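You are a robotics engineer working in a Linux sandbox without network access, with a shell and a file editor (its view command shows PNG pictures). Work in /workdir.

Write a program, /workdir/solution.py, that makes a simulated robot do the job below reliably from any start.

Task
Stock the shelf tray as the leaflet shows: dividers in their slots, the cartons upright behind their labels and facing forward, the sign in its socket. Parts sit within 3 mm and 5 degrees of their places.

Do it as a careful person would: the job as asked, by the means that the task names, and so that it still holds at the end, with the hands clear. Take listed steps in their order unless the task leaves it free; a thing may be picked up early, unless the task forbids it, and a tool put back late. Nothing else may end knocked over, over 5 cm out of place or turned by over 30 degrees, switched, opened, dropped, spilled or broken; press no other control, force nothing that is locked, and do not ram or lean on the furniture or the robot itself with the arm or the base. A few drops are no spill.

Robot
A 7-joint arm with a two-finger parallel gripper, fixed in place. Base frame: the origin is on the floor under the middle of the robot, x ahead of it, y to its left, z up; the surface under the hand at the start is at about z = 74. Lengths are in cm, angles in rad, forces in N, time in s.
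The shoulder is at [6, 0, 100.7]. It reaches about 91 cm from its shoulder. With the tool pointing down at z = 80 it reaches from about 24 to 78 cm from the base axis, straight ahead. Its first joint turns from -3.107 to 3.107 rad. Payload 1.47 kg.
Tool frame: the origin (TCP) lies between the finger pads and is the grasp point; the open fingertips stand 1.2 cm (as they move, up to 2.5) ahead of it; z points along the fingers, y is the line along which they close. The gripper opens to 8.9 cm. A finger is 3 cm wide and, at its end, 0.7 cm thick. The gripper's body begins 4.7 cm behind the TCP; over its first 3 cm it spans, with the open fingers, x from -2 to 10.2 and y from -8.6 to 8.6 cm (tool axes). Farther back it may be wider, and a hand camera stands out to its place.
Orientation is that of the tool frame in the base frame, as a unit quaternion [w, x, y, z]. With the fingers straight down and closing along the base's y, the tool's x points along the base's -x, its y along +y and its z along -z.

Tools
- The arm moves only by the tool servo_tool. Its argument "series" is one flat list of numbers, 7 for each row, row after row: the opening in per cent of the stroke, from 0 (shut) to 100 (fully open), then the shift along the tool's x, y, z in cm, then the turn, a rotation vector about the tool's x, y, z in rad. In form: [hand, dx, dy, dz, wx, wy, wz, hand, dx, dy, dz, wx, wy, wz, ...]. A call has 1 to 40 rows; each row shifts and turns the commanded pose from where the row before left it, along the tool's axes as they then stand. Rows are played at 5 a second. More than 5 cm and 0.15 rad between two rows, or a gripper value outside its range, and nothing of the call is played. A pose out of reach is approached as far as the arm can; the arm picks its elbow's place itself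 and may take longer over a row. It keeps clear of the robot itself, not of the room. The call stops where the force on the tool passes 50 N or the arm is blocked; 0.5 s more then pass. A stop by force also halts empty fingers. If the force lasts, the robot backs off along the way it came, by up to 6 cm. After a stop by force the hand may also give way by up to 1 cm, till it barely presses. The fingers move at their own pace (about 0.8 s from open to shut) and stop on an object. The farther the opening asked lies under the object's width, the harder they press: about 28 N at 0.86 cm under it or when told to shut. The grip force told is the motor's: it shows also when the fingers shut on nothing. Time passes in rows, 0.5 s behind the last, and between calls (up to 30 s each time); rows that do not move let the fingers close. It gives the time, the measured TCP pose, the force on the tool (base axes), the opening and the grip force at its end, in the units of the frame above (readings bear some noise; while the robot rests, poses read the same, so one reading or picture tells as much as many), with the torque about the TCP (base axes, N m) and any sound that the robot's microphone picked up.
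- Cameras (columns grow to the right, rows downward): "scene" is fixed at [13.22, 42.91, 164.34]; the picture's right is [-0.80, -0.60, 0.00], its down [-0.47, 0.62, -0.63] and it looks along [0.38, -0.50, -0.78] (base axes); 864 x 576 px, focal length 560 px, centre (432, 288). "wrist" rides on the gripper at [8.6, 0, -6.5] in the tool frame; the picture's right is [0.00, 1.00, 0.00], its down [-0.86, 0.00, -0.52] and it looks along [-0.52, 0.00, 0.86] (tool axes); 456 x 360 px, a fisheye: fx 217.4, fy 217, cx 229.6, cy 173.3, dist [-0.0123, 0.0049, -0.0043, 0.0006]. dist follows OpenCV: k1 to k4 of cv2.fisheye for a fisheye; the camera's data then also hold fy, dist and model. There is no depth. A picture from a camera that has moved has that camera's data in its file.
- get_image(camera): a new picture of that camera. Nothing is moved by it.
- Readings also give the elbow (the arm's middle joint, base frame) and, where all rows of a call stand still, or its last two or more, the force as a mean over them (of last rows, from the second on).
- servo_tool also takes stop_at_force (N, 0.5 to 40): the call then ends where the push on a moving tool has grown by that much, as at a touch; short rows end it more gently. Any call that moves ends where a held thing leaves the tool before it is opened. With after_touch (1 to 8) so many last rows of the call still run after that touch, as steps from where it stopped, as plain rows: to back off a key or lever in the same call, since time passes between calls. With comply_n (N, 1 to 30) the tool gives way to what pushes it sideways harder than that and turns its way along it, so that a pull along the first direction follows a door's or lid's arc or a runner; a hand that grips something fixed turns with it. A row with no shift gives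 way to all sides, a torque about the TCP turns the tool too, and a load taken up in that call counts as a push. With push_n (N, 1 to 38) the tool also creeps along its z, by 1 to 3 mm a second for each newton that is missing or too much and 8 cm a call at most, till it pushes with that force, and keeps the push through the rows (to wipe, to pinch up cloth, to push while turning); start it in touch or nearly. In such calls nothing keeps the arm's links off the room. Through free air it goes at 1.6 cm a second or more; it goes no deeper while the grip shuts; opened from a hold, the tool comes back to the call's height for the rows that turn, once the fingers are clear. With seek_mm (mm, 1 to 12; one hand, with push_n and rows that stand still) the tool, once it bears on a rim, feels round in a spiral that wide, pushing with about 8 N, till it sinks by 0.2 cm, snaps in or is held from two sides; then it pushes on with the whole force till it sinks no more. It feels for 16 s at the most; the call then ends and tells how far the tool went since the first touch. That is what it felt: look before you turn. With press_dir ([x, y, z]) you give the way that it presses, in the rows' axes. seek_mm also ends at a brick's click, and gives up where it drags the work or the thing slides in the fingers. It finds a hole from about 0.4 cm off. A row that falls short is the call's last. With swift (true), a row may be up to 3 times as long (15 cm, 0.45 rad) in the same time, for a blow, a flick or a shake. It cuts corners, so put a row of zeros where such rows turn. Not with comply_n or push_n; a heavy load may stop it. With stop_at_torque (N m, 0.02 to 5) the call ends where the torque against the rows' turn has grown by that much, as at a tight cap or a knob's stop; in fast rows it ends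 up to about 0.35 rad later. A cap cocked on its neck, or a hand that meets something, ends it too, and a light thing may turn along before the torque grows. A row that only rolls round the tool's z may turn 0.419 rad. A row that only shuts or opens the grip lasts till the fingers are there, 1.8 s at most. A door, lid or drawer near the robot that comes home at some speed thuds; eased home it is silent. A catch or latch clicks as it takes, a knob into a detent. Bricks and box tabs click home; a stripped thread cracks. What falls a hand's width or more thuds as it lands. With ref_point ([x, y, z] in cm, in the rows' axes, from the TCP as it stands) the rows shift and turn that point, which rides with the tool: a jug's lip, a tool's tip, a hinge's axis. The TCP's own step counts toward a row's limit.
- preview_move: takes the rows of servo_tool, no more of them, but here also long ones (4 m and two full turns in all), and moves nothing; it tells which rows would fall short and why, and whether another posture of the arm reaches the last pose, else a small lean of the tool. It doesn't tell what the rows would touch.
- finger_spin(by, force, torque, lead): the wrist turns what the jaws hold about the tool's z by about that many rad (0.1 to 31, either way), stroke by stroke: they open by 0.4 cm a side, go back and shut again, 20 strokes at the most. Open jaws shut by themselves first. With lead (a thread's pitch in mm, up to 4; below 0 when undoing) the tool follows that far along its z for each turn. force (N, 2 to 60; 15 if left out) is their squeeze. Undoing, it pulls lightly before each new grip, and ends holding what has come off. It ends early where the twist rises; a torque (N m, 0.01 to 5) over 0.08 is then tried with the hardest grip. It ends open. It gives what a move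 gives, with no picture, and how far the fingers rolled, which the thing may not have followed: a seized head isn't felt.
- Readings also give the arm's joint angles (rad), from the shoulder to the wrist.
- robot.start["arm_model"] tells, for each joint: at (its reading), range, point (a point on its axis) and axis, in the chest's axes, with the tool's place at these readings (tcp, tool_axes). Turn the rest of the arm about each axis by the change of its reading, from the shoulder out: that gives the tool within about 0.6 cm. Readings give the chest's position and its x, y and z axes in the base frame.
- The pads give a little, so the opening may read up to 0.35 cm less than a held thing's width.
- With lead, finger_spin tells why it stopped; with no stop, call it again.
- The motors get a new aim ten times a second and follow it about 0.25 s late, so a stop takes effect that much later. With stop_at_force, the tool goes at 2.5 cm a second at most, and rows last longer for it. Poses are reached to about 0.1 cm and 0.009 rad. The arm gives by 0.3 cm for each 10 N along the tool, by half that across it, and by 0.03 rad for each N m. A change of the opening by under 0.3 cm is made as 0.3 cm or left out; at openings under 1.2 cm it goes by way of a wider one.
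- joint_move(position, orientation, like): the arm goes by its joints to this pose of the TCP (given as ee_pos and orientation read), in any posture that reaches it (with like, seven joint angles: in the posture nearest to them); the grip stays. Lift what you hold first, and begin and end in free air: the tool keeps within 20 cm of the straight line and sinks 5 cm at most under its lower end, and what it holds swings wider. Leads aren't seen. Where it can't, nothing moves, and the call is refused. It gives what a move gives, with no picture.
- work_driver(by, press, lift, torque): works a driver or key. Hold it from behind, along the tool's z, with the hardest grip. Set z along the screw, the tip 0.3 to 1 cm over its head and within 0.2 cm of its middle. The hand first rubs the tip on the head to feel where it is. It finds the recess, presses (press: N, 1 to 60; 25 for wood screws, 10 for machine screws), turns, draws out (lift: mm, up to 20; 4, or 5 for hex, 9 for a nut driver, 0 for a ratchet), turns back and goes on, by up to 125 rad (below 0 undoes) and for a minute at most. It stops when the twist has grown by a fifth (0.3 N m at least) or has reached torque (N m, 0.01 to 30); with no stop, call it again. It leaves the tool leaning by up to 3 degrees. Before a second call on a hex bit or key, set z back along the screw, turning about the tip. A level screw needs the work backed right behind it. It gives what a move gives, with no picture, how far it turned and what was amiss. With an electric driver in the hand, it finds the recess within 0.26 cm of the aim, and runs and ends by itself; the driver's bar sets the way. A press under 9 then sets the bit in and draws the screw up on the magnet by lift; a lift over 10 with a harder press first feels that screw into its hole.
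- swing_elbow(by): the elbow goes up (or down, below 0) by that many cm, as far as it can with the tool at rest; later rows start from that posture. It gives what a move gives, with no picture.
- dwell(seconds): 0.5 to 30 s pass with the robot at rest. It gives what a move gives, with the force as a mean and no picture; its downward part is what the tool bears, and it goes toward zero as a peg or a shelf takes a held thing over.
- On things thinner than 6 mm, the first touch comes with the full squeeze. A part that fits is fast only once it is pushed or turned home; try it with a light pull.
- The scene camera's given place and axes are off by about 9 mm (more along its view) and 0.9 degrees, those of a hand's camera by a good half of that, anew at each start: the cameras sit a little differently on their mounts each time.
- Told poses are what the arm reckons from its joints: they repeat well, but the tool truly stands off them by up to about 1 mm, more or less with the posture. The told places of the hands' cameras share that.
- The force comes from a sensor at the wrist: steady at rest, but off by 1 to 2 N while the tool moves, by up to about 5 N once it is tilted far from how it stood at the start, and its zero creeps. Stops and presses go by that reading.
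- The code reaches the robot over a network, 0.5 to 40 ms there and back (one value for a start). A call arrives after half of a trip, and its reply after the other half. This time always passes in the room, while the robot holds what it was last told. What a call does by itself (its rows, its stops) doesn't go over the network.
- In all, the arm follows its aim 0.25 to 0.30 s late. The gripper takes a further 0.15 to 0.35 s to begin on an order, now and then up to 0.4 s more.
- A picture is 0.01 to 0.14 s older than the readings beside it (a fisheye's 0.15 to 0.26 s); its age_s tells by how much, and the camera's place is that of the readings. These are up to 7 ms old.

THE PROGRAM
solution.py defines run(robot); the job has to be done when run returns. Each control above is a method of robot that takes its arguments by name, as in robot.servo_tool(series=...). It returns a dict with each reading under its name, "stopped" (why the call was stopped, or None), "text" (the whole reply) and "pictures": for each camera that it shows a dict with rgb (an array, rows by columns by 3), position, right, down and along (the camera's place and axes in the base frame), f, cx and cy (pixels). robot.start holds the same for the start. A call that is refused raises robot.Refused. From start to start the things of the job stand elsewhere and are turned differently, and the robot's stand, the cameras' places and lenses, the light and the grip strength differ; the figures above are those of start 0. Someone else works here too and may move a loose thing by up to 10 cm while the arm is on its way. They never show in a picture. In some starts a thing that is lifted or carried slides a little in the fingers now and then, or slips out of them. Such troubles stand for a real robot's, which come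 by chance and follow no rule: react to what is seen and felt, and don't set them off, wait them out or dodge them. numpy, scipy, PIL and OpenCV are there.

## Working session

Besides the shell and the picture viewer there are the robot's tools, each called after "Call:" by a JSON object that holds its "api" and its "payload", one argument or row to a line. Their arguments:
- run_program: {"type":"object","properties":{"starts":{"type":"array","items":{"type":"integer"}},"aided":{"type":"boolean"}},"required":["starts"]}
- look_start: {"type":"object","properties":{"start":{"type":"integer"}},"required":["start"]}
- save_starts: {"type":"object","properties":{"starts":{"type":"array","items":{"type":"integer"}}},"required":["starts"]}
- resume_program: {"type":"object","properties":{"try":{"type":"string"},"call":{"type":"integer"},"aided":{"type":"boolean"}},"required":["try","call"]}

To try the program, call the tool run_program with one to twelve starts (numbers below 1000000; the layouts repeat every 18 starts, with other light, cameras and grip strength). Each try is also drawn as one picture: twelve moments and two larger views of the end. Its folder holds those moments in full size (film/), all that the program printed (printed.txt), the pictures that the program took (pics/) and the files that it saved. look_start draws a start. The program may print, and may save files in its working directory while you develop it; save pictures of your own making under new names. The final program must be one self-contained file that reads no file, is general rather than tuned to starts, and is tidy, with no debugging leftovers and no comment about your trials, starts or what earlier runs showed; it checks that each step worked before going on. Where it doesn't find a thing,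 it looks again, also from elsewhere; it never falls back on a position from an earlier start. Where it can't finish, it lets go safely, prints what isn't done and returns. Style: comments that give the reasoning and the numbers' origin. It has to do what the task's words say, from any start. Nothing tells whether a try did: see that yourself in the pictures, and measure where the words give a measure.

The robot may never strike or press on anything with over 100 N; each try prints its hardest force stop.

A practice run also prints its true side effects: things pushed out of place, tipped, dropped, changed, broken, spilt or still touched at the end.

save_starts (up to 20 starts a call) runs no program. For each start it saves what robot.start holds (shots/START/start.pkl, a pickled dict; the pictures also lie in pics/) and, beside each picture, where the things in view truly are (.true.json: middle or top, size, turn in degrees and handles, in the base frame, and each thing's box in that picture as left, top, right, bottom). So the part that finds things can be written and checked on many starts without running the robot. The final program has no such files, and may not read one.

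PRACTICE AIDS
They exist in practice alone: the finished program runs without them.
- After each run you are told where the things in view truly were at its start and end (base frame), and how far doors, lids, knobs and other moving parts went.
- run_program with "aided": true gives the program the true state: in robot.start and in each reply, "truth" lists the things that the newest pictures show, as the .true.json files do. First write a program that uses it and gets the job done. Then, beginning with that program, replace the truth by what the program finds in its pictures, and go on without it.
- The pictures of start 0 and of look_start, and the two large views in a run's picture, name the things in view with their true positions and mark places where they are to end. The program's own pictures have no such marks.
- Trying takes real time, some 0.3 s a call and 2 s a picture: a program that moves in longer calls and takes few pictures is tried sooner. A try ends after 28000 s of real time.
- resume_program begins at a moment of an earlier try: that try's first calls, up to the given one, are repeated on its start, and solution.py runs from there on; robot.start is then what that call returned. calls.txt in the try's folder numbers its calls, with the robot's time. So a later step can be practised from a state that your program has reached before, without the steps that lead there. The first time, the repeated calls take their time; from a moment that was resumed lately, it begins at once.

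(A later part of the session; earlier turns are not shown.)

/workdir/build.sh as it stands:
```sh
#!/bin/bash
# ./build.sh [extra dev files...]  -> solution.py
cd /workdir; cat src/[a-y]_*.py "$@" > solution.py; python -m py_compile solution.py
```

```bash
cd /workdir; cat src/c_vision.py
```

```text
# ------------------------------------------------------------------ vision

def sample(image, uv, how=cv2.INTER_LINEAR):
    flat = uv.reshape(-1, 2).astype(np.float32)
    rows = -(-len(flat) // 1024)  # cv2.remap takes no very long rows
    grid = np.resize(flat, (max(rows, 1), 1024, 2))
    values = cv2.remap(image, grid[..., 0], grid[..., 1], how)
    return values.reshape(-1, *image.shape[2:])[:len(flat)].reshape(uv.shape[:-1] + image.shape[2:])


def level_grid(x0, x1, y0, y1, z, step):
    x, y = np.meshgrid(np.arange(x0, x1, step), np.arange(y0, y1, step), indexing="ij")
    return np.dstack([x, y, np.full_like(x, z)])


class View:
    """A picture of the hand's fisheye camera, with the pose it was taken from."""

    def __init__(self, picture, tool, opening, mount):
        self.picture, self.tool = picture, tool
        self.told = np.eye(4)
        axes = np.array([picture[k] for k in ("right", "down", "along")]).T
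        self.told[:3, :3] = Rotation.from_matrix(axes).as_matrix()
        # The picture's own place is told up to 2 mm off the tool's, by which the arm is steered.
        self.told[:3, 3] = apply(tool, CAMERA)
        self.remount(mount)
        self.hand = carry_boxes(tool, hand_boxes(opening, camera=False)[:-1])
        rgb = picture["rgb"].astype(np.float32)
        rows, columns = np.indices(rgb.shape[:2])
        # The image circle ends near 1.07 focal lengths; the rim is dark and soft.
        usable = np.hypot(columns - picture["cx"], rows - picture["cy"]) < 1.02 * picture["f"]
        self.usable = np.pad(usable[5:-5, 5:-5], 5).astype(np.float32)
        # The table fills most of the work area, so the median there is its colour.
        spots = level_grid(28, 80, -60, 60, TABLE, 1.5).reshape(-1, 3)
        seen = sample(rgb, self.project(spots[self.sees(spots)]))
        self.ratio = rgb / np.median(seen if len(seen) > 50 else rgb[usable], axis=0)
        self.shades, self.grains = shades(self.ratio), {}

    def remount(self, mount):
        """`mount`: how the camera truly sits, as a screw from its told pose."""
        camera = self.told @ screw(mount)
        self.eye, self.axes = camera[:3, 3], camera[:3, :3]

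    def project(self, points):
        p, local = self.picture, (points - self.eye) @ self.axes
        off = np.hypot(local[..., 0], local[..., 1]) + 1e-9
        angle = np.arctan2(off, local[..., 2])
        bent = angle * np.polyval([*p["dist"][::-1], 1], np.minimum(angle, 1.3) ** 2)
        return local[..., :2] * (bent / off)[..., None] * (p["f"], p["fy"]) + (p["cx"], p["cy"])

    def sees(self, points, others=join()):
        ok = sample(self.usable, self.project(points)) > 0.99
        ok[ok] = ~screened(points[ok], self.eye, join(self.hand, others), 0.15)
        return ok

    def edges_of(self, kind, T, others):
        """The model's edge points in sight: indices, pixels, directions across."""
        points = apply(T, kind.points)
        index = np.flatnonzero(self.sees(points, others))
        index = index[~screened(points[index], self.eye, carry_boxes(T, kind.boxes), -0.06)]
        uv = self.project(points[index])
        way = self.project(points[index] + 0.01 * kind.ways[index] @ T[:3, :3].T) - uv
        way /= np.linalg.norm(way, axis=1, keepdims=True) + 1e-12
        return index, uv, way[:, ::-1] * (-1, 1)

    def grain(self, blur):
        """On the picture's edges, faint and strong alike, a unit vector at twice their normal's angle."""
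        if blur not in self.grains:
            smooth = cv2.GaussianBlur(self.ratio, (0, 0), 1.0)
            gx, gy = (cv2.Sobel(smooth, -1, *d, scale=1 / 8) for d in ((1, 0), (0, 1)))
            xx, xy, yy = (gx * gx).sum(2), (gx * gy).sum(2), (gy * gy).sum(2)
            weight = self.usable / (cv2.dilate(xx + yy, np.ones((5, 5))) + 0.03 ** 2)
            self.grains[blur] = cv2.GaussianBlur(np.dstack([(xx - yy) * weight, 2 * xy * weight]), (0, 0), blur)
        return self.grains[blur]

    def support(self, points, ways, blur):
        """1 where an edge of the picture runs through the point that way, -1 where one crosses it."""
        uv = self.project(points)
        way, grain = self.project(points + 0.01 * ways) - uv, sample(self.grain(blur), uv)
        x, y = way[..., 0], way[..., 1]
        return (grain[..., 0] * (y * y - x * x) - grain[..., 1] * 2 * x * y) / (x * x + y * y + 1e-12)

    def contrast(self, uv, across, reach):
        """Colour change per pixel on lines across edges, in quarter pixel steps."""
        steps = np.arange(-reach - 2, reach + 2.1, 0.25)
        along = across[:, ::-1] * (1, -1)
        lines = uv[:, None] + across[:, None] * steps[:, None]
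        colour = sum(sample(self.ratio, lines + k * along[:, None], cv2.INTER_CUBIC)
                     for k in (-1.5, -0.5, 0.5, 1.5))
        return steps, np.linalg.norm(gaussian_filter1d(colour, 2.5, axis=1, order=1), axis=2)

    def snap(self, uv, across, reach):
        """How far across each point a clear edge lies; nan where there is none."""
        if len(uv) == 0:
            return np.zeros(0)
        steps, change = self.contrast(uv, across, reach)
        left, middle, right = change[:, :-2], change[:, 1:-1], change[:, 2:]
        steps = steps[1:-1]
        # Grain changes the colour by some 0.02 per pixel.
        peaks = middle * ((middle >= left) & (middle > right) & (middle > 0.04) & (abs(steps) <= reach))
        best = (peaks * np.exp(-(steps / reach) ** 2)).argmax(1)
        a, b, c, peak = (v[np.arange(len(uv)), best] for v in (left, middle, right, peaks))
        shift = steps[best] + 0.125 * (a - c) / np.minimum(a - 2 * b + c, -1e-9)
        return np.where(peak > 0, shift, np.nan)


def gather_edges(view, kind, T, others, reach):
    """Pairs of model points and the picture's edges next to them."""
    index, uv, across = view.edges_of(kind, T, others)
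    shift = view.snap(uv, across, reach)
    ok = ~np.isnan(shift)
    return kind.points[index[ok]], (uv + across * shift[:, None])[ok], across[ok], len(index)


def edge_misfit(T, views, found):
    return np.concatenate([((view.project(apply(T, points)) - uv) * across).sum(1)
                           for view, (points, uv, across, _) in zip(views, found)])


def refine(misfit, x, doubt, width):
    """Least squares that discounts misfits over `width` pixels and expects x within its `doubt`."""
    def residuals(x):
        off = misfit(x)
        return np.r_[np.sign(off) * width * np.sqrt(np.log1p((off / width) ** 2)), x / doubt]

    return least_squares(residuals, x, x_scale=np.minimum(doubt, 1), max_nfev=10).x


def borne_out(misfits, found):
    """The share of the edge points in sight that have an edge of the picture within 0.8 pixels."""
    return (abs(misfits) < 0.8).sum() / max(sum(in_sight for *_, in_sight in found), 20)


def fit_edges(kind, place, free, views, others, reaches=(4, 2.5, 1.5)):
    """Fit the pose `place(x)` to the pictures; x are `free` numbers, each expected within about 1.

    Gives the pose and the share of the model's edges that the pictures bear out.
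    """
    x = np.zeros(free)
    for reach in reaches:
        found = [gather_edges(v, kind, place(x), others, reach) for v in views]
        x = refine(lambda x, found=found: edge_misfit(place(x), views, found), x, np.ones(free), reach / 3)
    return place(x), borne_out(edge_misfit(place(x), views, found), found)


def on_table(thing):
    """Poses near the thing's own that keep it resting: shift and turn (by 10 cm of arc)."""
    spot = pose(*thing.xy, yaw=heading(thing.T))
    rest = inv(spot) @ thing.T
    return lambda x: spot @ screw([x[0], x[1], 0, 0, 0, x[2] / 10]) @ rest


def anyhow(kind, T):
    """Poses near T, shifted and turned in any way about the thing's middle."""
    middle, back = T @ kind.middle, inv(kind.middle)
    return lambda x: middle @ screw(x * (1, 1, 1, 0.15, 0.15, 0.15)) @ back


def edge_score(kind, poses, views, others, blur):
    """For each of many poses that lie close together: how well its edges meet those in the pictures."""
    turns, score = poses[:, :3, :3].transpose(0, 2, 1), np.zeros(len(poses))
    for view in views:
        index = view.edges_of(kind, poses[len(poses) // 2], others)[0]
        points = kind.points[index] @ turns + poses[:, None, :3, 3]
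        score += (view.support(points, kind.ways[index] @ turns, blur) - 0.15).sum(1)  # 0.15 is chance
    return score


def similarity(product, seen, wanted):
    """A correlation that also marks down a pattern much fainter than the wanted one."""
    return product / np.sqrt((np.maximum(seen, 0) + 0.1 * wanted) * wanted / 1.1)


def candidates(kind, views, count):
    """Likely poses: the paint is sought in the views' mean picture of its plane.

    What lies in that plane comes out sharp there, all else is smeared.
    """
    paint = kind.paint
    step = 0.3 if paint.radius < 10 else 0.5
    grid = level_grid(15, 100, -75, 75, TABLE + paint.height, step)
    points = grid.reshape(-1, 3)
    total, weights = np.zeros((len(points), 3)), np.zeros(len(points))
    for view in views:
        way = view.eye - points
        steep = way[:, 2] / np.linalg.norm(way, axis=1)
        ok = steep > 0.55
        ok[ok] = view.sees(points[ok])
        total[ok] += sample(view.shades, view.project(points[ok])) * steep[ok, None] ** 4
        weights[ok] += steep[ok] ** 4
    seen = (total / (weights[:, None] + 1e-9)).reshape(grid.shape).astype(np.float32)
    unseen = (weights == 0).reshape(grid.shape[:2]).astype(np.float32)
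    energy = (seen ** 2).sum(2)
    n = int(paint.radius / step) + 1
    x, y = np.meshgrid(*[np.arange(-n, n + 1) * step] * 2, indexing="ij")
    best, best_yaw = np.zeros(energy.shape), np.zeros(energy.shape)
    for yaw in np.arange(-paint.turn / 2, paint.turn / 2, 2 * step / paint.radius):
        c, s = np.cos(yaw), np.sin(yaw)
        colour, weight = paint.template(c * x + s * y, c * y - s * x)
        weight /= weight.sum()
        wanted = shades(colour)
        wanted[..., 0] -= (weight * wanted[..., 0]).sum()
        product = sum(cv2.filter2D(seen[..., k], -1, weight * wanted[..., k]) for k in range(3))
        spread = cv2.filter2D(energy, -1, weight) - cv2.filter2D(seen[..., 0], -1, weight) ** 2
        score = similarity(product, spread, (weight * (wanted ** 2).sum(2)).sum())
        best_yaw[score > best] = yaw
        best = np.maximum(best, score)
    best[cv2.dilate(unseen, np.ones((9, 9))) > 0] = 0
    i, j = np.nonzero((best == maximum_filter(best, int(3 / step))) & (best > 0.3))
    order = np.argsort(-best[i, j])[:count]
    return [Thing(kind, pose(*grid[a, b, :2], TABLE, best_yaw[a, b])) for a, b in zip(i[order], j[order])]


def views_of(points, views, count):
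    """The nearest views that have these points in sight."""
    views = [v for v in views if v.sees(points).mean() > 0.4]
    return sorted(views, key=lambda v: np.linalg.norm(v.eye - points.mean(0)))[:count]


def near_views(thing, views, count=4):
    return views_of(apply(thing.T, thing.kind.points), views, count)


def settle(thing, views, others, count=4):
    """Refit a resting thing; gives the share of its edges that are borne out.

    That is over 0.55 where the thing is, and under 0.45 where it is not.
    """
    views = near_views(thing, views, count)
    if not views:
        return 0.0
    place = on_table(thing)
    T, share = fit_edges(thing.kind, place, 3, views, others)
    if share < 0.7 or max(thing.kind.size[:2]) > 8:  # a long thing matches well even if off along itself
        spans = [np.arange(-7, 8) if size > 8 or not thing.upright else np.arange(-3, 4)
                 for size in thing.kind.size[:2]] + [np.arange(-3, 4)]
        starts = 0.3 * np.array(list(itertools.product(*spans)))
        start = starts[edge_score(thing.kind, np.array([place(x) for x in starts]), views, others, 1.5).argmax()]
        wide = fit_edges(thing.kind, lambda x: place(start + x), 3, views, others)
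        T, share = wide if wide[1] > share + 0.02 else (T, share)
    thing.T = T
    return share


def calibrate(tray, views, others, mount):
    """Fit the camera's seat on the hand together with the tray's pose.

    The tray stands still while the hand turns, which shows the seat's error. Views from
    two heights tell a shift from a tilt, and the known table height fixes the rest.
    """
    place, x = on_table(tray), np.r_[0, 0, 0, mount]
    doubt = np.array([30, 30, 30, 0.5, 0.5, 0.8, 0.01, 0.01, 0.01])  # told errors: 5 mm, 0.5 degrees
    for reach in (10, 10, 7, 5, 3, 2, 1.5):
        found = [gather_edges(v, TRAY, place(x), others, reach) for v in views]

        def misfit(x):
            for view in views:
                view.remount(x[3:])
            return edge_misfit(place(x), views, found)

        # A wide search pairs many points wrongly, so it is given less say.
        x = refine(misfit, x, doubt / reach ** 1.5, reach / 3)
        off = misfit(x)
    tray.T = place(x)
    return x[3:], borne_out(off, found)


def find_leaflet(tray, views):
    """Seek the board behind the tray by its white margin on the darker table."""
    rim = [(y, 0, 0, 1) for y in range(-18, 19, 4)]
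    rim += [(21 * s, z, -s, 0) for s in (-1, 1) for z in range(2, 20, 4)]
    trials = np.array([tray.T @ pose(x, y, 0, yaw * DEG) for x in np.arange(12, 34, 1.0)
                       for y in np.arange(-18, 19, 1.5) for yaw in range(-36, 37, 3)])
    score = np.zeros(len(trials))
    for view in views:
        sides = []
        for inward in (0.9, -1.5):
            points = apply(BOARD, [(0, y + inward * dy, z + inward * dz) for y, z, dy, dz in rim])
            uv = view.project(points @ trials[:, :3, :3].transpose(0, 2, 1) + trials[:, None, :3, 3])
            clear = (sample(view.usable, uv) > 0.99) & (uv[..., 1] < view.picture["cy"] + 25)  # over the fingers
            sides.append(np.where(clear, sample(view.shades[..., 0].copy(), uv), np.nan))
        score += np.nansum(np.tanh((sides[0] - sides[1]) / 0.3), axis=1)
    leaflet = Thing(LEAFLET, trials[score.argmax()])
    leaflet.T, share = fit_edges(LEAFLET, on_table(leaflet), 3, views, join(), (9, 6, 4, 2))
    return leaflet, share


def orient(carton, views, others):
    """Of the eight ways in which a carton can fill its outline, the one that its print bears out.

    Gives that pose, how well the print then agrees (1 at best), and its lead over the next way.
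    """
    kind, trials = carton.kind, []
    for yaw, roll in itertools.product(np.arange(4) * np.pi / 2, (0, np.pi)):
        T = carton.T @ kind.middle @ pose(yaw=yaw, roll=roll) @ inv(kind.middle)
        points, outward, sums = apply(T, kind.skin), kind.outward @ T[:3, :3].T, np.full(3, 1e-6)
        for view in views:
            way = view.eye - points
            frontal = (way * outward).sum(1) / np.linalg.norm(way, axis=1)
            ok = frontal > 0.2
            ok[ok] = view.sees(points[ok], others)
            seen, wanted = tints(sample(view.ratio, view.project(points[ok]))), kind.tints[ok]
            sums += [frontal[ok] @ (a * b).sum(1) for a, b in ((seen, wanted), (seen, seen), (wanted, wanted))]
        # Glare pales the print, so a third of its full hue already speaks for it.
        trials.append((sums[0] - sums[2] / 3, similarity(*sums), T))
    (best, agreement, T), (second, _, _) = sorted(trials, key=lambda trial: -trial[0])[:2]
    return T, agreement, best - second


def stray_lines(views, things, xy):
    """Straight edges round a spot that no known thing explains, as pairs of points; the surest first.

    A line in one picture leaves the heights of its two ends open. The other pictures decide them.
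    """
    known, lines = boxes_of(things), []
    grid = level_grid(xy[0] - 20, xy[0] + 20, xy[1] - 20, xy[1] + 20, TABLE + 5, 0.12).astype(np.float32)
    along = np.linspace(0.05, 0.95, 12)[:, None]
    heights = TABLE + np.mgrid[0.3:18:0.3, 0.3:18:0.3].reshape(2, -1, 1)
    views = [v for v in views if v.sees(grid[::40, ::40].reshape(-1, 3)).mean() > 0.2]
    views = sorted(views, key=lambda v: np.linalg.norm(v.eye[:2] - xy))[:10]
    for view in views[:4]:
        flat = sample(view.ratio.min(2), view.project(grid))  # free of the fisheye's bend
        segments = cv2.createLineSegmentDetector().detect((130 * flat).clip(0, 255).astype(np.uint8))[0]
        explained = np.zeros_like(view.usable)
        for thing in things:
            for u, v in view.edges_of(thing.kind, thing.T, boxes_of(things, thing))[1].round().astype(int):
                cv2.circle(explained, (int(u), int(v)), 3, 1, -1)
        for ends in [] if segments is None else sample(grid, segments.reshape(-1, 2, 2)):
            points = ends[0] + along * (ends[1] - ends[0])
            if np.linalg.norm(ends[1] - ends[0]) < 3.5 or not view.sees(points).all():
                continue
            if sample(explained, view.project(points)).mean() > 0.8:
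                continue
            a, b = view.eye + (ends - view.eye)[:, None] * (heights - view.eye[2]) / (TABLE + 5 - view.eye[2])
            length = np.linalg.norm(b - a, axis=1)
            points, ways = a[:, None] + along * (b - a)[:, None], (b - a)[:, None]
            score = sum(v.support(points, ways, 0.8).mean(1).clip(0) ** 2 for v in views if v is not view)
            score = score * (length < 17)  # no part has a longer edge
            k = score.argmax()
            if inside(points[k], known, 0.4).mean() < 0.5 and points[k, :, 2].max() > TABLE + 0.7:
                lines.append((score[k] * min(length[k], 9), a[k], b[k]))
    return [line[1:] for line in sorted(lines, key=lambda line: -line[0])]


def hang(kind, line, views, others):
    """The two best poses that have one of the thing's long edges on this line."""
    frame, trials = line_frame(*line), []
    for spine, roll in itertools.product(kind.spines, range(0, 360, 8)):
        spare = np.linalg.norm(spine[1] - spine[0]) - np.linalg.norm(line[1] - line[0])
        rolled = pose(roll=roll * DEG) @ inv(line_frame(*spine))
        poses = np.array([frame @ pose(x) @ rolled for x in np.arange(-abs(spare) / 2 - 0.5, abs(spare) / 2 + 0.6, 0.3)])
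        if spare > -1 and max(lowest(carry_boxes(T, kind.boxes)) for T in poses[[0, -1]]) > TABLE - 1:
            score = edge_score(kind, poses, views, others, 0.8)
            trials.append((score.max(), poses[score.argmax()]))
    return [T for _, T in sorted(trials, key=lambda trial: -trial[0])[:2]]
```

```bash
cd /workdir; ./build.sh dev/debug.py
```

```text
(no output)
```

Call:
{"api": "run_program", "payload": {
  "starts": [200,201,202,203,204,205,206,207,208,209]
}}

```text
start 200: the program ran to its end; ended at 1053 s after 557 calls; force stops 0; side effects: none; picture: runs/018_start200/film.png
truly, at the start (base frame, cm): shelf divider middle [41.6, 27.4, 77.0], turned -90.0 degrees; shelf divider middle [48.6, 30.8, 77.0], turned -89.0 degrees; shelf divider middle [41.6, 23.1, 77.0], turned -81.0 degrees; shelf divider middle [45.8, -17.0, 77.0], turned -94.0 degrees; shelf divider middle [52.6, -22.1, 77.0], turned -96.0 degrees; multivitamin carton middle [68.1, -19.0, 79.5], turned 79.0 degrees; multivitamin carton middle [55.9, 23.9, 79.5], turned -82.0 degrees; multivitamin carton middle [76.8, 42.5, 79.5], turned -75.0 degrees; ascorbic acid carton middle [52.2, 49.1, 79.7], turned -50.0 degrees; ascorbic acid carton middle [68.9, -27.6, 79.7], turned -18.0 degrees; ascorbic acid carton middle [59.5, -16.3, 79.7], turned -101.0 degrees; cough syrup carton middle [56.9, 38.3, 79.3], turned 7.0 degrees; cough syrup carton middle [68.3, -38.8, 79.3], turned -122.0 degrees; cough syrup carton middle [54.3, -38.1, 79.3], turned -164.0 degrees; allergy syrup carton middle [69.1, 39.9, 79.3], turned -124.0 degrees; allergy syrup carton middle [54.5, -28.6, 79.3], turned -98.0 degrees
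truly, at the end (base frame, cm): shelf divider middle [56.1, -7.9, 77.6], turned -90.0 degrees; shelf divider middle [56.0, -1.4, 77.6], turned -90.0 degrees; shelf divider middle [55.9, 5.0, 77.6], turned -90.0 degrees; shelf divider middle [56.0, 11.4, 77.6], turned -90.0 degrees; shelf divider middle [56.0, 17.8, 77.6], turned -90.0 degrees; multivitamin carton middle [51.0, 14.5, 80.1], turned -90.0 degrees; multivitamin carton middle [61.0, 14.6, 80.1], turned -90.0 degrees; multivitamin carton middle [56.0, 14.6, 80.1], turned -90.0 degrees; ascorbic acid carton middle [50.9, 8.1, 80.3], turned -90.0 degrees; ascorbic acid carton middle [56.1, 8.1, 80.3], turned -90.0 degrees; ascorbic acid carton middle [61.0, 8.2, 80.3], turned -90.0 degrees; cough syrup carton middle [60.9, 1.8, 79.9], turned -90.0 degrees; cough syrup carton middle [56.0, 1.8, 79.9], turned -90.0 degrees; cough syrup carton middle [51.1, 1.8, 79.9], turned -90.0 degrees; allergy syrup carton middle [56.0, -4.6, 79.9], turned -90.0 degrees; allergy syrup carton middle [60.9, -4.7, 79.9], turned -90.0 degrees
the arm stopped: stopped in row 6: the held thing left the tool; the commanded pose is now the measured one

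start 201: the program ran to its end; ended at 1088 s after 568 calls; force stops 0; side effects: none; picture: runs/018_start201/film.png
truly, at the start (base frame, cm): shelf divider middle [41.3, 31.2, 77.0], turned -102.0 degrees; shelf divider middle [39.6, 36.6, 77.0], turned -90.0 degrees; shelf divider middle [37.4, 40.9, 77.0], turned -89.0 degrees; shelf divider middle [39.4, -11.7, 77.0], turned -97.0 degrees; shelf divider middle [38.8, -16.0, 77.0], turned -90.0 degrees; multivitamin carton middle [60.9, -10.4, 79.5], turned 95.0 degrees; multivitamin carton middle [53.7, 29.5, 79.5], turned -80.0 degrees; multivitamin carton middle [66.3, 50.4, 79.5], turned -112.0 degrees; ascorbic acid carton middle [44.9, 46.5, 79.7], turned -93.0 degrees; ascorbic acid carton middle [60.4, -26.8, 79.7], turned 177.0 degrees; ascorbic acid carton middle [53.6, -11.4, 79.7], turned 82.0 degrees; cough syrup carton middle [52.7, 41.6, 79.3], turned 1.0 degrees; cough syrup carton middle [68.8, -29.5, 79.3], turned -143.0 degrees; cough syrup carton middle [45.6, -29.1, 79.3], turned 171.0 degrees; allergy syrup carton middle [67.5, 41.7, 79.3], turned -73.0 degrees; allergy syrup carton middle [52.4, -21.3, 79.3], turned -100.0 degrees
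truly, at the end (base frame, cm): shelf divider middle [51.1, 16.4, 77.6], turned 90.0 degrees; shelf divider middle [50.9, 9.9, 77.6], turned 90.0 degrees; shelf divider middle [51.0, 3.5, 77.6], turned -90.0 degrees; shelf divider middle [51.0, -2.8, 77.6], turned -90.0 degrees; shelf divider middle [50.9, 22.8, 77.6], turned 90.0 degrees; multivitamin carton middle [46.0, 19.5, 80.1], turned -90.0 degrees; multivitamin carton middle [56.0, 19.5, 80.1], turned -90.0 degrees; multivitamin carton middle [51.0, 19.5, 80.1], turned -90.0 degrees; ascorbic acid carton middle [45.9, 13.1, 80.3], turned -90.0 degrees; ascorbic acid carton middle [56.0, 13.2, 80.3], turned -90.0 degrees; ascorbic acid carton middle [51.0, 13.1, 80.3], turned -90.0 degrees; cough syrup carton middle [46.1, 6.8, 79.9], turned -90.0 degrees; cough syrup carton middle [51.0, 6.8, 79.9], turned -90.0 degrees; cough syrup carton middle [56.0, 6.8, 79.9], turned -90.0 degrees; allergy syrup carton middle [51.2, 0.3, 79.9], turned -90.0 degrees; allergy syrup carton middle [56.0, 0.4, 79.9], turned -90.0 degrees

start 202: the program ran to its end; ended at 1274 s after 680 calls; force stops 0; side effects: none; picture: runs/018_start202/film.png
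truly, at the start (base frame, cm): shelf divider middle [40.3, 20.0, 77.0], turned -94.0 degrees; shelf divider middle [36.8, 26.8, 77.0], turned -96.0 degrees; shelf divider middle [37.8, 31.5, 77.0], turned -95.0 degrees; shelf divider middle [39.4, -17.6, 77.0], turned -90.0 degrees; shelf divider middle [35.9, -23.8, 77.0], turned -97.0 degrees; multivitamin carton middle [66.0, -22.1, 79.5], turned -112.0 degrees; multivitamin carton middle [52.9, 20.6, 79.5], turned -96.0 degrees; multivitamin carton middle [68.7, 37.8, 79.5], turned -99.0 degrees; ascorbic acid carton middle [51.6, 45.4, 79.7], turned -92.0 degrees; ascorbic acid carton middle [61.9, -34.7, 79.7], turned 9.0 degrees; ascorbic acid carton middle [51.7, -23.6, 79.7], turned -108.0 degrees; cough syrup carton middle [52.4, 35.8, 79.3], turned -6.0 degrees; cough syrup carton middle [70.6, -30.8, 79.3], turned -107.0 degrees; cough syrup carton middle [48.2, -41.5, 79.3], turned -165.0 degrees; allergy syrup carton middle [51.3, 28.4, 79.3], turned -100.0 degrees; allergy syrup carton middle [53.5, -30.8, 79.3], turned -103.0 degrees
truly, at the end (base frame, cm): shelf divider middle [51.1, 6.4, 77.6], turned 90.0 degrees; shelf divider middle [51.1, -12.8, 77.6], turned -90.0 degrees; shelf divider middle [51.1, -6.4, 77.6], turned -90.0 degrees; shelf divider middle [51.0, 12.8, 77.6], turned 90.0 degrees; shelf divider middle [51.0, -0.1, 77.6], turned -90.0 degrees; multivitamin carton middle [55.9, 9.6, 80.1], turned -90.0 degrees; multivitamin carton middle [46.0, 9.6, 80.1], turned -90.0 degrees; multivitamin carton middle [51.0, 9.5, 80.1], turned -90.0 degrees; ascorbic acid carton middle [56.0, 3.2, 80.3], turned -90.0 degrees; ascorbic acid carton middle [46.1, 3.2, 80.3], turned -90.0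 degrees; ascorbic acid carton middle [51.0, 3.1, 80.3], turned -90.0 degrees; cough syrup carton middle [46.1, -3.2, 79.9], turned -90.0 degrees; cough syrup carton middle [51.1, -3.2, 79.9], turned -90.0 degrees; cough syrup carton middle [55.9, -3.2, 79.9], turned -90.0 degrees; allergy syrup carton middle [50.9, -9.6, 79.9], turned -90.0 degrees; allergy syrup carton middle [56.0, -9.7, 79.9], turned -90.0 degrees
the arm stopped: stopped in row 8: the held thing left the tool; the commanded pose is now the measured one
the arm stopped: stopped in row 15: the held thing left the tool; the commanded pose is now the measured one
the arm stopped: stopped in row 7: the held thing left the tool; the commanded pose is now the measured one

start 203: the program ran to its end; ended at 919 s after 478 calls; force stops 0; side effects: none; picture: runs/018_start203/film.png
truly, at the start (base frame, cm): shelf divider middle [38.2, 13.6, 77.0], turned -85.0 degrees; shelf divider middle [44.7, 21.4, 77.0], turned -95.0 degrees; shelf divider middle [39.7, 27.9, 77.0], turned -97.0 degrees; shelf divider middle [37.1, -23.8, 77.0], turned -83.0 degrees; shelf divider middle [40.8, -35.1, 77.0], turned -83.0 degrees; multivitamin carton middle [61.4, -27.1, 79.5], turned 85.0 degrees; multivitamin carton middle [52.9, 14.4, 79.5], turned -75.0 degrees; multivitamin carton middle [68.0, 32.9, 79.5], turned 140.0 degrees; ascorbic acid carton middle [61.1, 38.7, 79.7], turned -90.0 degrees; ascorbic acid carton middle [73.3, -33.1, 79.7], turned -64.0 degrees; ascorbic acid carton middle [50.6, -27.2, 79.7], turned -93.0 degrees; cough syrup carton middle [52.6, 27.5, 79.3], turned 10.0 degrees; cough syrup carton middle [58.9, -46.9, 79.3], turned -94.0 degrees; cough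 syrup carton middle [51.5, -45.3, 79.3], turned -154.0 degrees; allergy syrup carton middle [60.8, 25.2, 79.3], turned -110.0 degrees; allergy syrup carton middle [58.6, -34.3, 79.3], turned -72.0 degrees
truly, at the end (base frame, cm): shelf divider middle [51.0, -5.0, 77.6], turned -90.0 degrees; shelf divider middle [51.0, -17.8, 77.6], turned -90.0 degrees; shelf divider middle [51.1, 7.8, 77.6], turned 90.0 degrees; shelf divider middle [51.0, 1.4, 77.6], turned 90.0 degrees; shelf divider middle [51.0, -11.4, 77.6], turned -90.0 degrees; multivitamin carton middle [46.0, 4.7, 80.1], turned -90.0 degrees; multivitamin carton middle [56.0, 4.5, 80.1], turned -90.0 degrees; multivitamin carton middle [51.0, 4.6, 80.1], turned -90.0 degrees; ascorbic acid carton middle [56.0, -1.9, 80.3], turned -90.0 degrees; ascorbic acid carton middle [51.0, -1.9, 80.3], turned -90.0 degrees; ascorbic acid carton middle [46.0, -1.8, 80.3], turned -90.0 degrees; cough syrup carton middle [55.9, -8.2, 79.9], turned -90.0 degrees; cough syrup carton middle [51.0, -8.3, 79.9], turned -90.0 degrees; cough syrup carton middle [46.1, -8.2, 79.9], turned -90.0 degrees; allergy syrup carton middle [56.0, -14.6, 79.9], turned -90.0 degrees; allergy syrup carton middle [46.1, -14.6, 79.9], turned -90.0 degrees

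start 204: the program ran to its end; ended at 1188 s after 644 calls; force stops 0; side effects: none; picture: runs/018_start204/film.png
truly, at the start (base frame, cm): shelf divider middle [38.1, 22.2, 77.0], turned -88.0 degrees; shelf divider middle [37.0, 26.8, 77.0], turned -90.0 degrees; shelf divider middle [39.7, 34.3, 77.0], turned -121.0 degrees; shelf divider middle [35.2, -18.1, 77.0], turned -92.0 degrees; shelf divider middle [38.5, -30.0, 77.0], turned -69.0 degrees; multivitamin carton middle [61.6, -24.7, 79.5], turned 161.0 degrees; multivitamin carton middle [52.2, 22.6, 79.5], turned -103.0 degrees; multivitamin carton middle [68.4, 34.8, 79.5], turned -82.0 degrees; ascorbic acid carton middle [48.6, 43.7, 79.7], turned -58.0 degrees; ascorbic acid carton middle [60.6, -33.1, 79.7], turned 26.0 degrees; ascorbic acid carton middle [52.2, -22.6, 79.7], turned -75.0 degrees; cough syrup carton middle [51.7, 30.6, 79.3], turned 69.0 degrees; cough syrup carton middle [61.0, -45.3, 79.3], turned -122.0 degrees; cough syrup carton middle [49.9, -40.6, 79.3], turned -161.0 degrees; allergy syrup carton middle [59.4, 32.2, 79.3], turned -117.0 degrees; allergy syrup carton middle [52.5, -33.2, 79.3], turned -91.0 degrees
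truly, at the end (base frame, cm): shelf divider middle [51.1, -12.8, 77.6], turned -90.0 degrees; shelf divider middle [51.0, -6.4, 77.6], turned -90.0 degrees; shelf divider middle [51.1, 12.8, 77.6], turned 90.0 degrees; shelf divider middle [51.1, 6.4, 77.6], turned -90.0 degrees; shelf divider middle [51.0, 0.0, 77.6], turned -90.0 degrees; multivitamin carton middle [56.0, 9.6, 80.1], turned -90.0 degrees; multivitamin carton middle [50.9, 9.6, 80.1], turned -90.0 degrees; multivitamin carton middle [46.0, 9.6, 80.1], turned -90.0 degrees; ascorbic acid carton middle [51.1, 3.2, 80.3], turned -90.0 degrees; ascorbic acid carton middle [56.0, 3.2, 80.3], turned -90.0 degrees; ascorbic acid carton middle [46.0, 3.2, 80.3], turned -90.0 degrees; cough syrup carton middle [55.9, -3.2, 79.9], turned -90.0 degrees; cough syrup carton middle [51.1, -3.3, 79.9], turned -90.0 degrees; cough syrup carton middle [46.1, -3.3, 79.9], turned -90.0 degrees; allergy syrup carton middle [56.0, -9.7, 79.9], turned -90.0 degrees; allergy syrup carton middle [51.0, -9.6, 79.9], turned -90.0 degrees
the arm stopped: stopped in row 6: the held thing left the tool; the commanded pose is now the measured one
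the arm stopped: stopped in row 12: the held thing left the tool; the commanded pose is now the measured one

start 205: the program ran to its end; ended at 930 s after 482 calls; force stops 0; side effects: none; picture: runs/018_start205/film.png
truly, at the start (base frame, cm): shelf divider middle [40.3, 28.1, 77.0], turned -87.0 degrees; shelf divider middle [36.5, 34.2, 77.0], turned -76.0 degrees; shelf divider middle [36.3, 41.9, 77.0], turned -104.0 degrees; shelf divider middle [37.1, -8.9, 77.0], turned -100.0 degrees; shelf divider middle [38.4, -17.4, 77.0], turned -90.0 degrees; multivitamin carton middle [59.3, -13.5, 79.5], turned -111.0 degrees; multivitamin carton middle [50.8, 33.2, 79.5], turned -83.0 degrees; multivitamin carton middle [60.1, 54.9, 79.5], turned -73.0 degrees; ascorbic acid carton middle [49.1, 54.9, 79.7], turned -40.0 degrees; ascorbic acid carton middle [59.5, -21.9, 79.7], turned 18.0 degrees; ascorbic acid carton middle [51.7, -13.0, 79.7], turned -108.0 degrees; cough syrup carton middle [52.5, 39.9, 79.3], turned 1.0 degrees; cough syrup carton middle [63.5, -29.2, 79.3], turned -77.0 degrees; cough syrup carton middle [48.9, -34.4, 79.3], turned -156.0 degrees; allergy syrup carton middle [55.4, 46.6, 79.3], turned -94.0 degrees; allergy syrup carton middle [50.8, -20.7, 79.3], turned -88.0 degrees
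truly, at the end (base frame, cm): shelf divider middle [51.1, 22.8, 77.6], turned 90.0 degrees; shelf divider middle [51.1, 16.4, 77.6], turned -90.0 degrees; shelf divider middle [51.1, 3.6, 77.6], turned -90.0 degrees; shelf divider middle [51.0, 10.0, 77.6], turned -90.0 degrees; shelf divider middle [51.1, -2.8, 77.6], turned 90.0 degrees; multivitamin carton middle [56.1, 19.5, 80.1], turned -90.0 degrees; multivitamin carton middle [46.1, 19.5, 80.1], turned -90.0 degrees; multivitamin carton middle [51.1, 19.6, 80.1], turned -90.0 degrees; ascorbic acid carton middle [51.0, 13.1, 80.3], turned -90.0 degrees; ascorbic acid carton middle [46.1, 13.2, 80.3], turned -90.0 degrees; ascorbic acid carton middle [56.1, 13.1, 80.3], turned -90.0 degrees; cough syrup carton middle [51.0, 6.8, 79.9], turned -90.0 degrees; cough syrup carton middle [46.1, 6.7, 79.9], turned -90.0 degrees; cough syrup carton middle [56.0, 6.7, 79.9], turned -90.0 degrees; allergy syrup carton middle [51.0, 0.4, 79.9], turned -90.0 degrees; allergy syrup carton middle [56.0, 0.3, 79.9], turned -90.0 degrees

start 206: the program ran to its end; ended at 1585 s after 846 calls; force stops 0; side effects: none; picture: runs/018_start206/film.png
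truly, at the start (base frame, cm): shelf divider middle [44.0, 29.1, 77.0], turned -93.0 degrees; shelf divider middle [36.2, 35.5, 77.0], turned -74.0 degrees; shelf divider middle [37.7, 44.0, 77.0], turned -88.0 degrees; shelf divider middle [39.2, -11.1, 77.0], turned -95.0 degrees; shelf divider middle [37.5, -15.4, 77.0], turned -89.0 degrees; multivitamin carton middle [62.9, -14.3, 79.5], turned 70.0 degrees; multivitamin carton middle [52.6, 35.0, 79.5], turned -99.0 degrees; multivitamin carton middle [59.3, 51.1, 79.5], turned 78.0 degrees; ascorbic acid carton middle [45.9, 54.5, 79.7], turned -72.0 degrees; ascorbic acid carton middle [59.3, -23.0, 79.7], turned 21.0 degrees; ascorbic acid carton middle [52.7, -10.6, 79.7], turned -127.0 degrees; cough syrup carton middle [52.1, 41.8, 79.3], turned 2.0 degrees; cough syrup carton middle [72.2, -26.5, 79.3], turned -118.0 degrees; cough syrup carton middle [63.3, -31.3, 79.3], turned -156.0 degrees; allergy syrup carton middle [62.9, 40.7, 79.3], turned -104.0 degrees; allergy syrup carton middle [49.2, -21.5, 79.3], turned -74.0 degrees
truly, at the end (base frame, cm): shelf divider middle [51.0, 16.4, 77.6], turned -90.0 degrees; shelf divider middle [51.0, 22.8, 77.6], turned -90.0 degrees; shelf divider middle [50.9, 10.0, 77.6], turned -90.0 degrees; shelf divider middle [51.1, -2.8, 77.6], turned -90.0 degrees; shelf divider middle [51.0, 3.6, 77.6], turned -90.0 degrees; multivitamin carton middle [56.0, 19.5, 80.1], turned -90.0 degrees; multivitamin carton middle [46.0, 19.6, 80.1], turned -90.0 degrees; multivitamin carton middle [50.9, 19.5, 80.1], turned -90.0 degrees; ascorbic acid carton middle [51.0, 13.2, 80.3], turned -90.0 degrees; ascorbic acid carton middle [46.0, 13.2, 80.3], turned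 -90.0 degrees; ascorbic acid carton middle [56.1, 13.2, 80.3], turned -90.0 degrees; cough syrup carton middle [46.0, 6.6, 79.9], turned -90.0 degrees; cough syrup carton middle [51.0, 6.8, 79.9], turned -90.0 degrees; cough syrup carton middle [56.0, 6.8, 79.9], turned -90.0 degrees; allergy syrup carton middle [51.0, 0.3, 79.9], turned -90.0 degrees; allergy syrup carton middle [46.0, 0.3, 79.9], turned -90.0 degrees
the arm stopped: stopped in row 19: the held thing left the tool; the commanded pose is now the measured one
the arm stopped: fell short
the arm stopped: fell short
the arm stopped: fell short

start 207: the program ran to its end; ended at 1041 s after 521 calls; force stops 0; side effects: none; picture: runs/018_start207/film.png
truly, at the start (base frame, cm): shelf divider middle [40.9, 25.1, 77.0], turned -102.0 degrees; shelf divider middle [44.8, 31.0, 77.0], turned -93.0 degrees; shelf divider middle [39.8, 38.8, 77.0], turned -66.0 degrees; shelf divider middle [41.2, -17.1, 77.0], turned -83.0 degrees; shelf divider middle [43.5, -21.1, 77.0], turned -91.0 degrees; multivitamin carton middle [64.2, -18.9, 79.5], turned 87.0 degrees; multivitamin carton middle [57.4, 26.6, 79.5], turned -85.0 degrees; multivitamin carton middle [69.1, 48.3, 79.5], turned -50.0 degrees; ascorbic acid carton middle [55.3, 47.9, 79.7], turned -93.0 degrees; ascorbic acid carton middle [70.8, -26.7, 79.7], turned -6.0 degrees; ascorbic acid carton middle [58.1, -16.1, 79.7], turned -87.0 degrees; cough syrup carton middle [57.5, 36.8, 79.3], turned -31.0 degrees; cough syrup carton middle [63.0, -34.8, 79.3], turned -116.0 degrees; cough syrup carton middle [51.1, -34.6, 79.3], turned -74.0 degrees; allergy syrup carton middle [76.1, 34.6, 79.3], turned -133.0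 degrees; allergy syrup carton middle [52.7, -26.8, 79.3], turned 17.0 degrees
truly, at the end (base frame, cm): shelf divider middle [56.1, 11.4, 77.6], turned -90.0 degrees; shelf divider middle [56.1, 17.8, 77.6], turned 90.0 degrees; shelf divider middle [56.1, 5.0, 77.6], turned -90.0 degrees; shelf divider middle [56.1, -1.4, 77.6], turned -90.0 degrees; shelf divider middle [56.1, -7.8, 77.6], turned 90.0 degrees; multivitamin carton middle [51.0, 14.6, 80.1], turned -90.0 degrees; multivitamin carton middle [61.0, 14.6, 80.1], turned -90.0 degrees; multivitamin carton middle [56.1, 14.5, 80.1], turned -90.0 degrees; ascorbic acid carton middle [56.0, 8.1, 80.3], turned -90.0 degrees; ascorbic acid carton middle [61.0, 8.1, 80.3], turned -90.0 degrees; ascorbic acid carton middle [51.1, 8.1, 80.3], turned -90.0 degrees; cough syrup carton middle [51.1, 1.7, 79.9], turned -90.0 degrees; cough syrup carton middle [60.9, 1.7, 79.9], turned -90.0 degrees; cough syrup carton middle [55.9, 1.7, 79.9], turned -90.0 degrees; allergy syrup carton middle [56.0, -4.6, 79.9], turned -91.0 degrees; allergy syrup carton middle [51.0, -4.7, 79.9], turned -90.0 degrees

start 208: the program ran to its end; ended at 1735 s after 912 calls; force stops 0; side effects: none; picture: runs/018_start208/film.png
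truly, at the start (base frame, cm): shelf divider middle [35.2, 29.0, 77.0], turned -77.0 degrees; shelf divider middle [37.4, 36.5, 77.0], turned -85.0 degrees; shelf divider middle [37.0, 40.4, 77.0], turned -93.0 degrees; shelf divider middle [36.8, -10.6, 77.0], turned -100.0 degrees; shelf divider middle [39.7, -15.8, 77.0], turned -87.0 degrees; multivitamin carton middle [60.3, -10.7, 79.5], turned 69.0 degrees; multivitamin carton middle [50.7, 32.6, 79.5], turned -88.0 degrees; multivitamin carton middle [61.2, 50.0, 79.5], turned -157.0 degrees; ascorbic acid carton middle [50.2, 52.1, 79.7], turned -100.0 degrees; ascorbic acid carton middle [61.4, -23.0, 79.7], turned 26.0 degrees; ascorbic acid carton middle [52.9, -12.3, 79.7], turned -99.0 degrees; cough syrup carton middle [52.0, 40.4, 79.3], turned 0.0 degrees; cough syrup carton middle [63.7, -33.6, 79.3], turned -82.0 degrees; cough syrup carton middle [50.1, -33.8, 79.3], turned -156.0 degrees; allergy syrup carton middle [71.0, 31.6, 79.3], turned -110.0 degrees; allergy syrup carton middle [48.6, -22.7, 79.3], turned -69.0 degrees
truly, at the end (base frame, cm): shelf divider middle [51.1, 22.8, 77.6], turned -90.0 degrees; shelf divider middle [51.0, 3.6, 77.6], turned 90.0 degrees; shelf divider middle [50.9, -2.8, 77.6], turned 90.0 degrees; shelf divider middle [51.0, 16.4, 77.6], turned -90.0 degrees; shelf divider middle [50.9, 10.0, 77.6], turned 90.0 degrees; multivitamin carton middle [55.9, 19.6, 80.1], turned -90.0 degrees; multivitamin carton middle [51.0, 19.6, 80.1], turned -90.0 degrees; multivitamin carton middle [46.0, 19.6, 80.1], turned -90.0 degrees; ascorbic acid carton middle [50.9, 13.1, 80.3], turned -90.0 degrees; ascorbic acid carton middle [56.0, 13.2, 80.3], turned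 -90.0 degrees; ascorbic acid carton middle [46.0, 13.2, 80.3], turned -90.0 degrees; cough syrup carton middle [50.9, 6.8, 79.9], turned -90.0 degrees; cough syrup carton middle [46.1, 6.8, 79.9], turned -90.0 degrees; cough syrup carton middle [56.0, 6.8, 79.9], turned -90.0 degrees; allergy syrup carton middle [51.2, 0.3, 79.9], turned -90.0 degrees; allergy syrup carton middle [46.0, 0.3, 79.9], turned -90.0 degrees
the arm stopped: stopped in row 30: the held thing left the tool; the commanded pose is now the measured one
the arm stopped: stopped in row 7: the held thing left the tool; the commanded pose is now the measured one
the arm stopped: stopped in row 9: the held thing left the tool; the commanded pose is now the measured one
the arm stopped: stopped in row 11: the held thing left the tool; the commanded pose is now the measured one
the allergy syrup carton is not where it was

start 209: the program ran to its end; ended at 1370 s after 695 calls; force stops 0; side effects: none; picture: runs/018_start209/film.png
truly, at the start (base frame, cm): shelf divider middle [41.9, 20.3, 77.0], turned -76.0 degrees; shelf divider middle [43.1, 26.8, 77.0], turned -89.0 degrees; shelf divider middle [42.9, 32.6, 77.0], turned -78.0 degrees; shelf divider middle [41.5, -21.6, 77.0], turned -101.0 degrees; shelf divider middle [43.2, -30.2, 77.0], turned -92.0 degrees; multivitamin carton middle [67.8, -24.4, 79.5], turned 47.0 degrees; multivitamin carton middle [58.6, 19.3, 79.5], turned -91.0 degrees; multivitamin carton middle [69.9, 40.6, 79.5], turned -80.0 degrees; ascorbic acid carton middle [55.3, 41.3, 79.7], turned -82.0 degrees; ascorbic acid carton middle [65.3, -36.5, 79.7], turned 19.0 degrees; ascorbic acid carton middle [57.6, -22.8, 79.7], turned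 -117.0 degrees; cough syrup carton middle [56.4, 31.6, 79.3], turned -18.0 degrees; cough syrup carton middle [72.6, -36.5, 79.3], turned -99.0 degrees; cough syrup carton middle [52.1, -43.2, 79.3], turned -176.0 degrees; allergy syrup carton middle [66.1, 31.7, 79.3], turned -120.0 degrees; allergy syrup carton middle [56.2, -30.9, 79.3], turned -96.0 degrees
truly, at the end (base frame, cm): shelf divider middle [56.1, -6.5, 77.6], turned -90.0 degrees; shelf divider middle [56.1, 0.0, 77.6], turned -90.0 degrees; shelf divider middle [56.1, -12.9, 77.6], turned 90.0 degrees; shelf divider middle [56.0, 6.4, 77.6], turned -90.0 degrees; shelf divider middle [55.9, 12.8, 77.6], turned 90.0 degrees; multivitamin carton middle [61.1, 9.6, 80.1], turned -90.0 degrees; multivitamin carton middle [50.9, 9.5, 80.1], turned -90.0 degrees; multivitamin carton middle [56.1, 9.6, 80.1], turned -90.0 degrees; ascorbic acid carton middle [51.0, 3.2, 80.3], turned -90.0 degrees; ascorbic acid carton middle [56.0, 3.1, 80.3], turned -90.0 degrees; ascorbic acid carton middle [61.0, 3.2, 80.3], turned -90.0 degrees; cough syrup carton middle [61.0, -3.3, 79.9], turned -90.0 degrees; cough syrup carton middle [56.1, -3.3, 79.9], turned -90.0 degrees; cough syrup carton middle [51.1, -3.3, 79.9], turned -90.0 degrees; allergy syrup carton middle [61.0, -9.7, 79.9], turned -90.0 degrees; allergy syrup carton middle [50.9, -9.6, 79.9], turned -90.0 degrees
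the arm stopped: stopped in row 18: the held thing left the tool; the commanded pose is now the measured one
```

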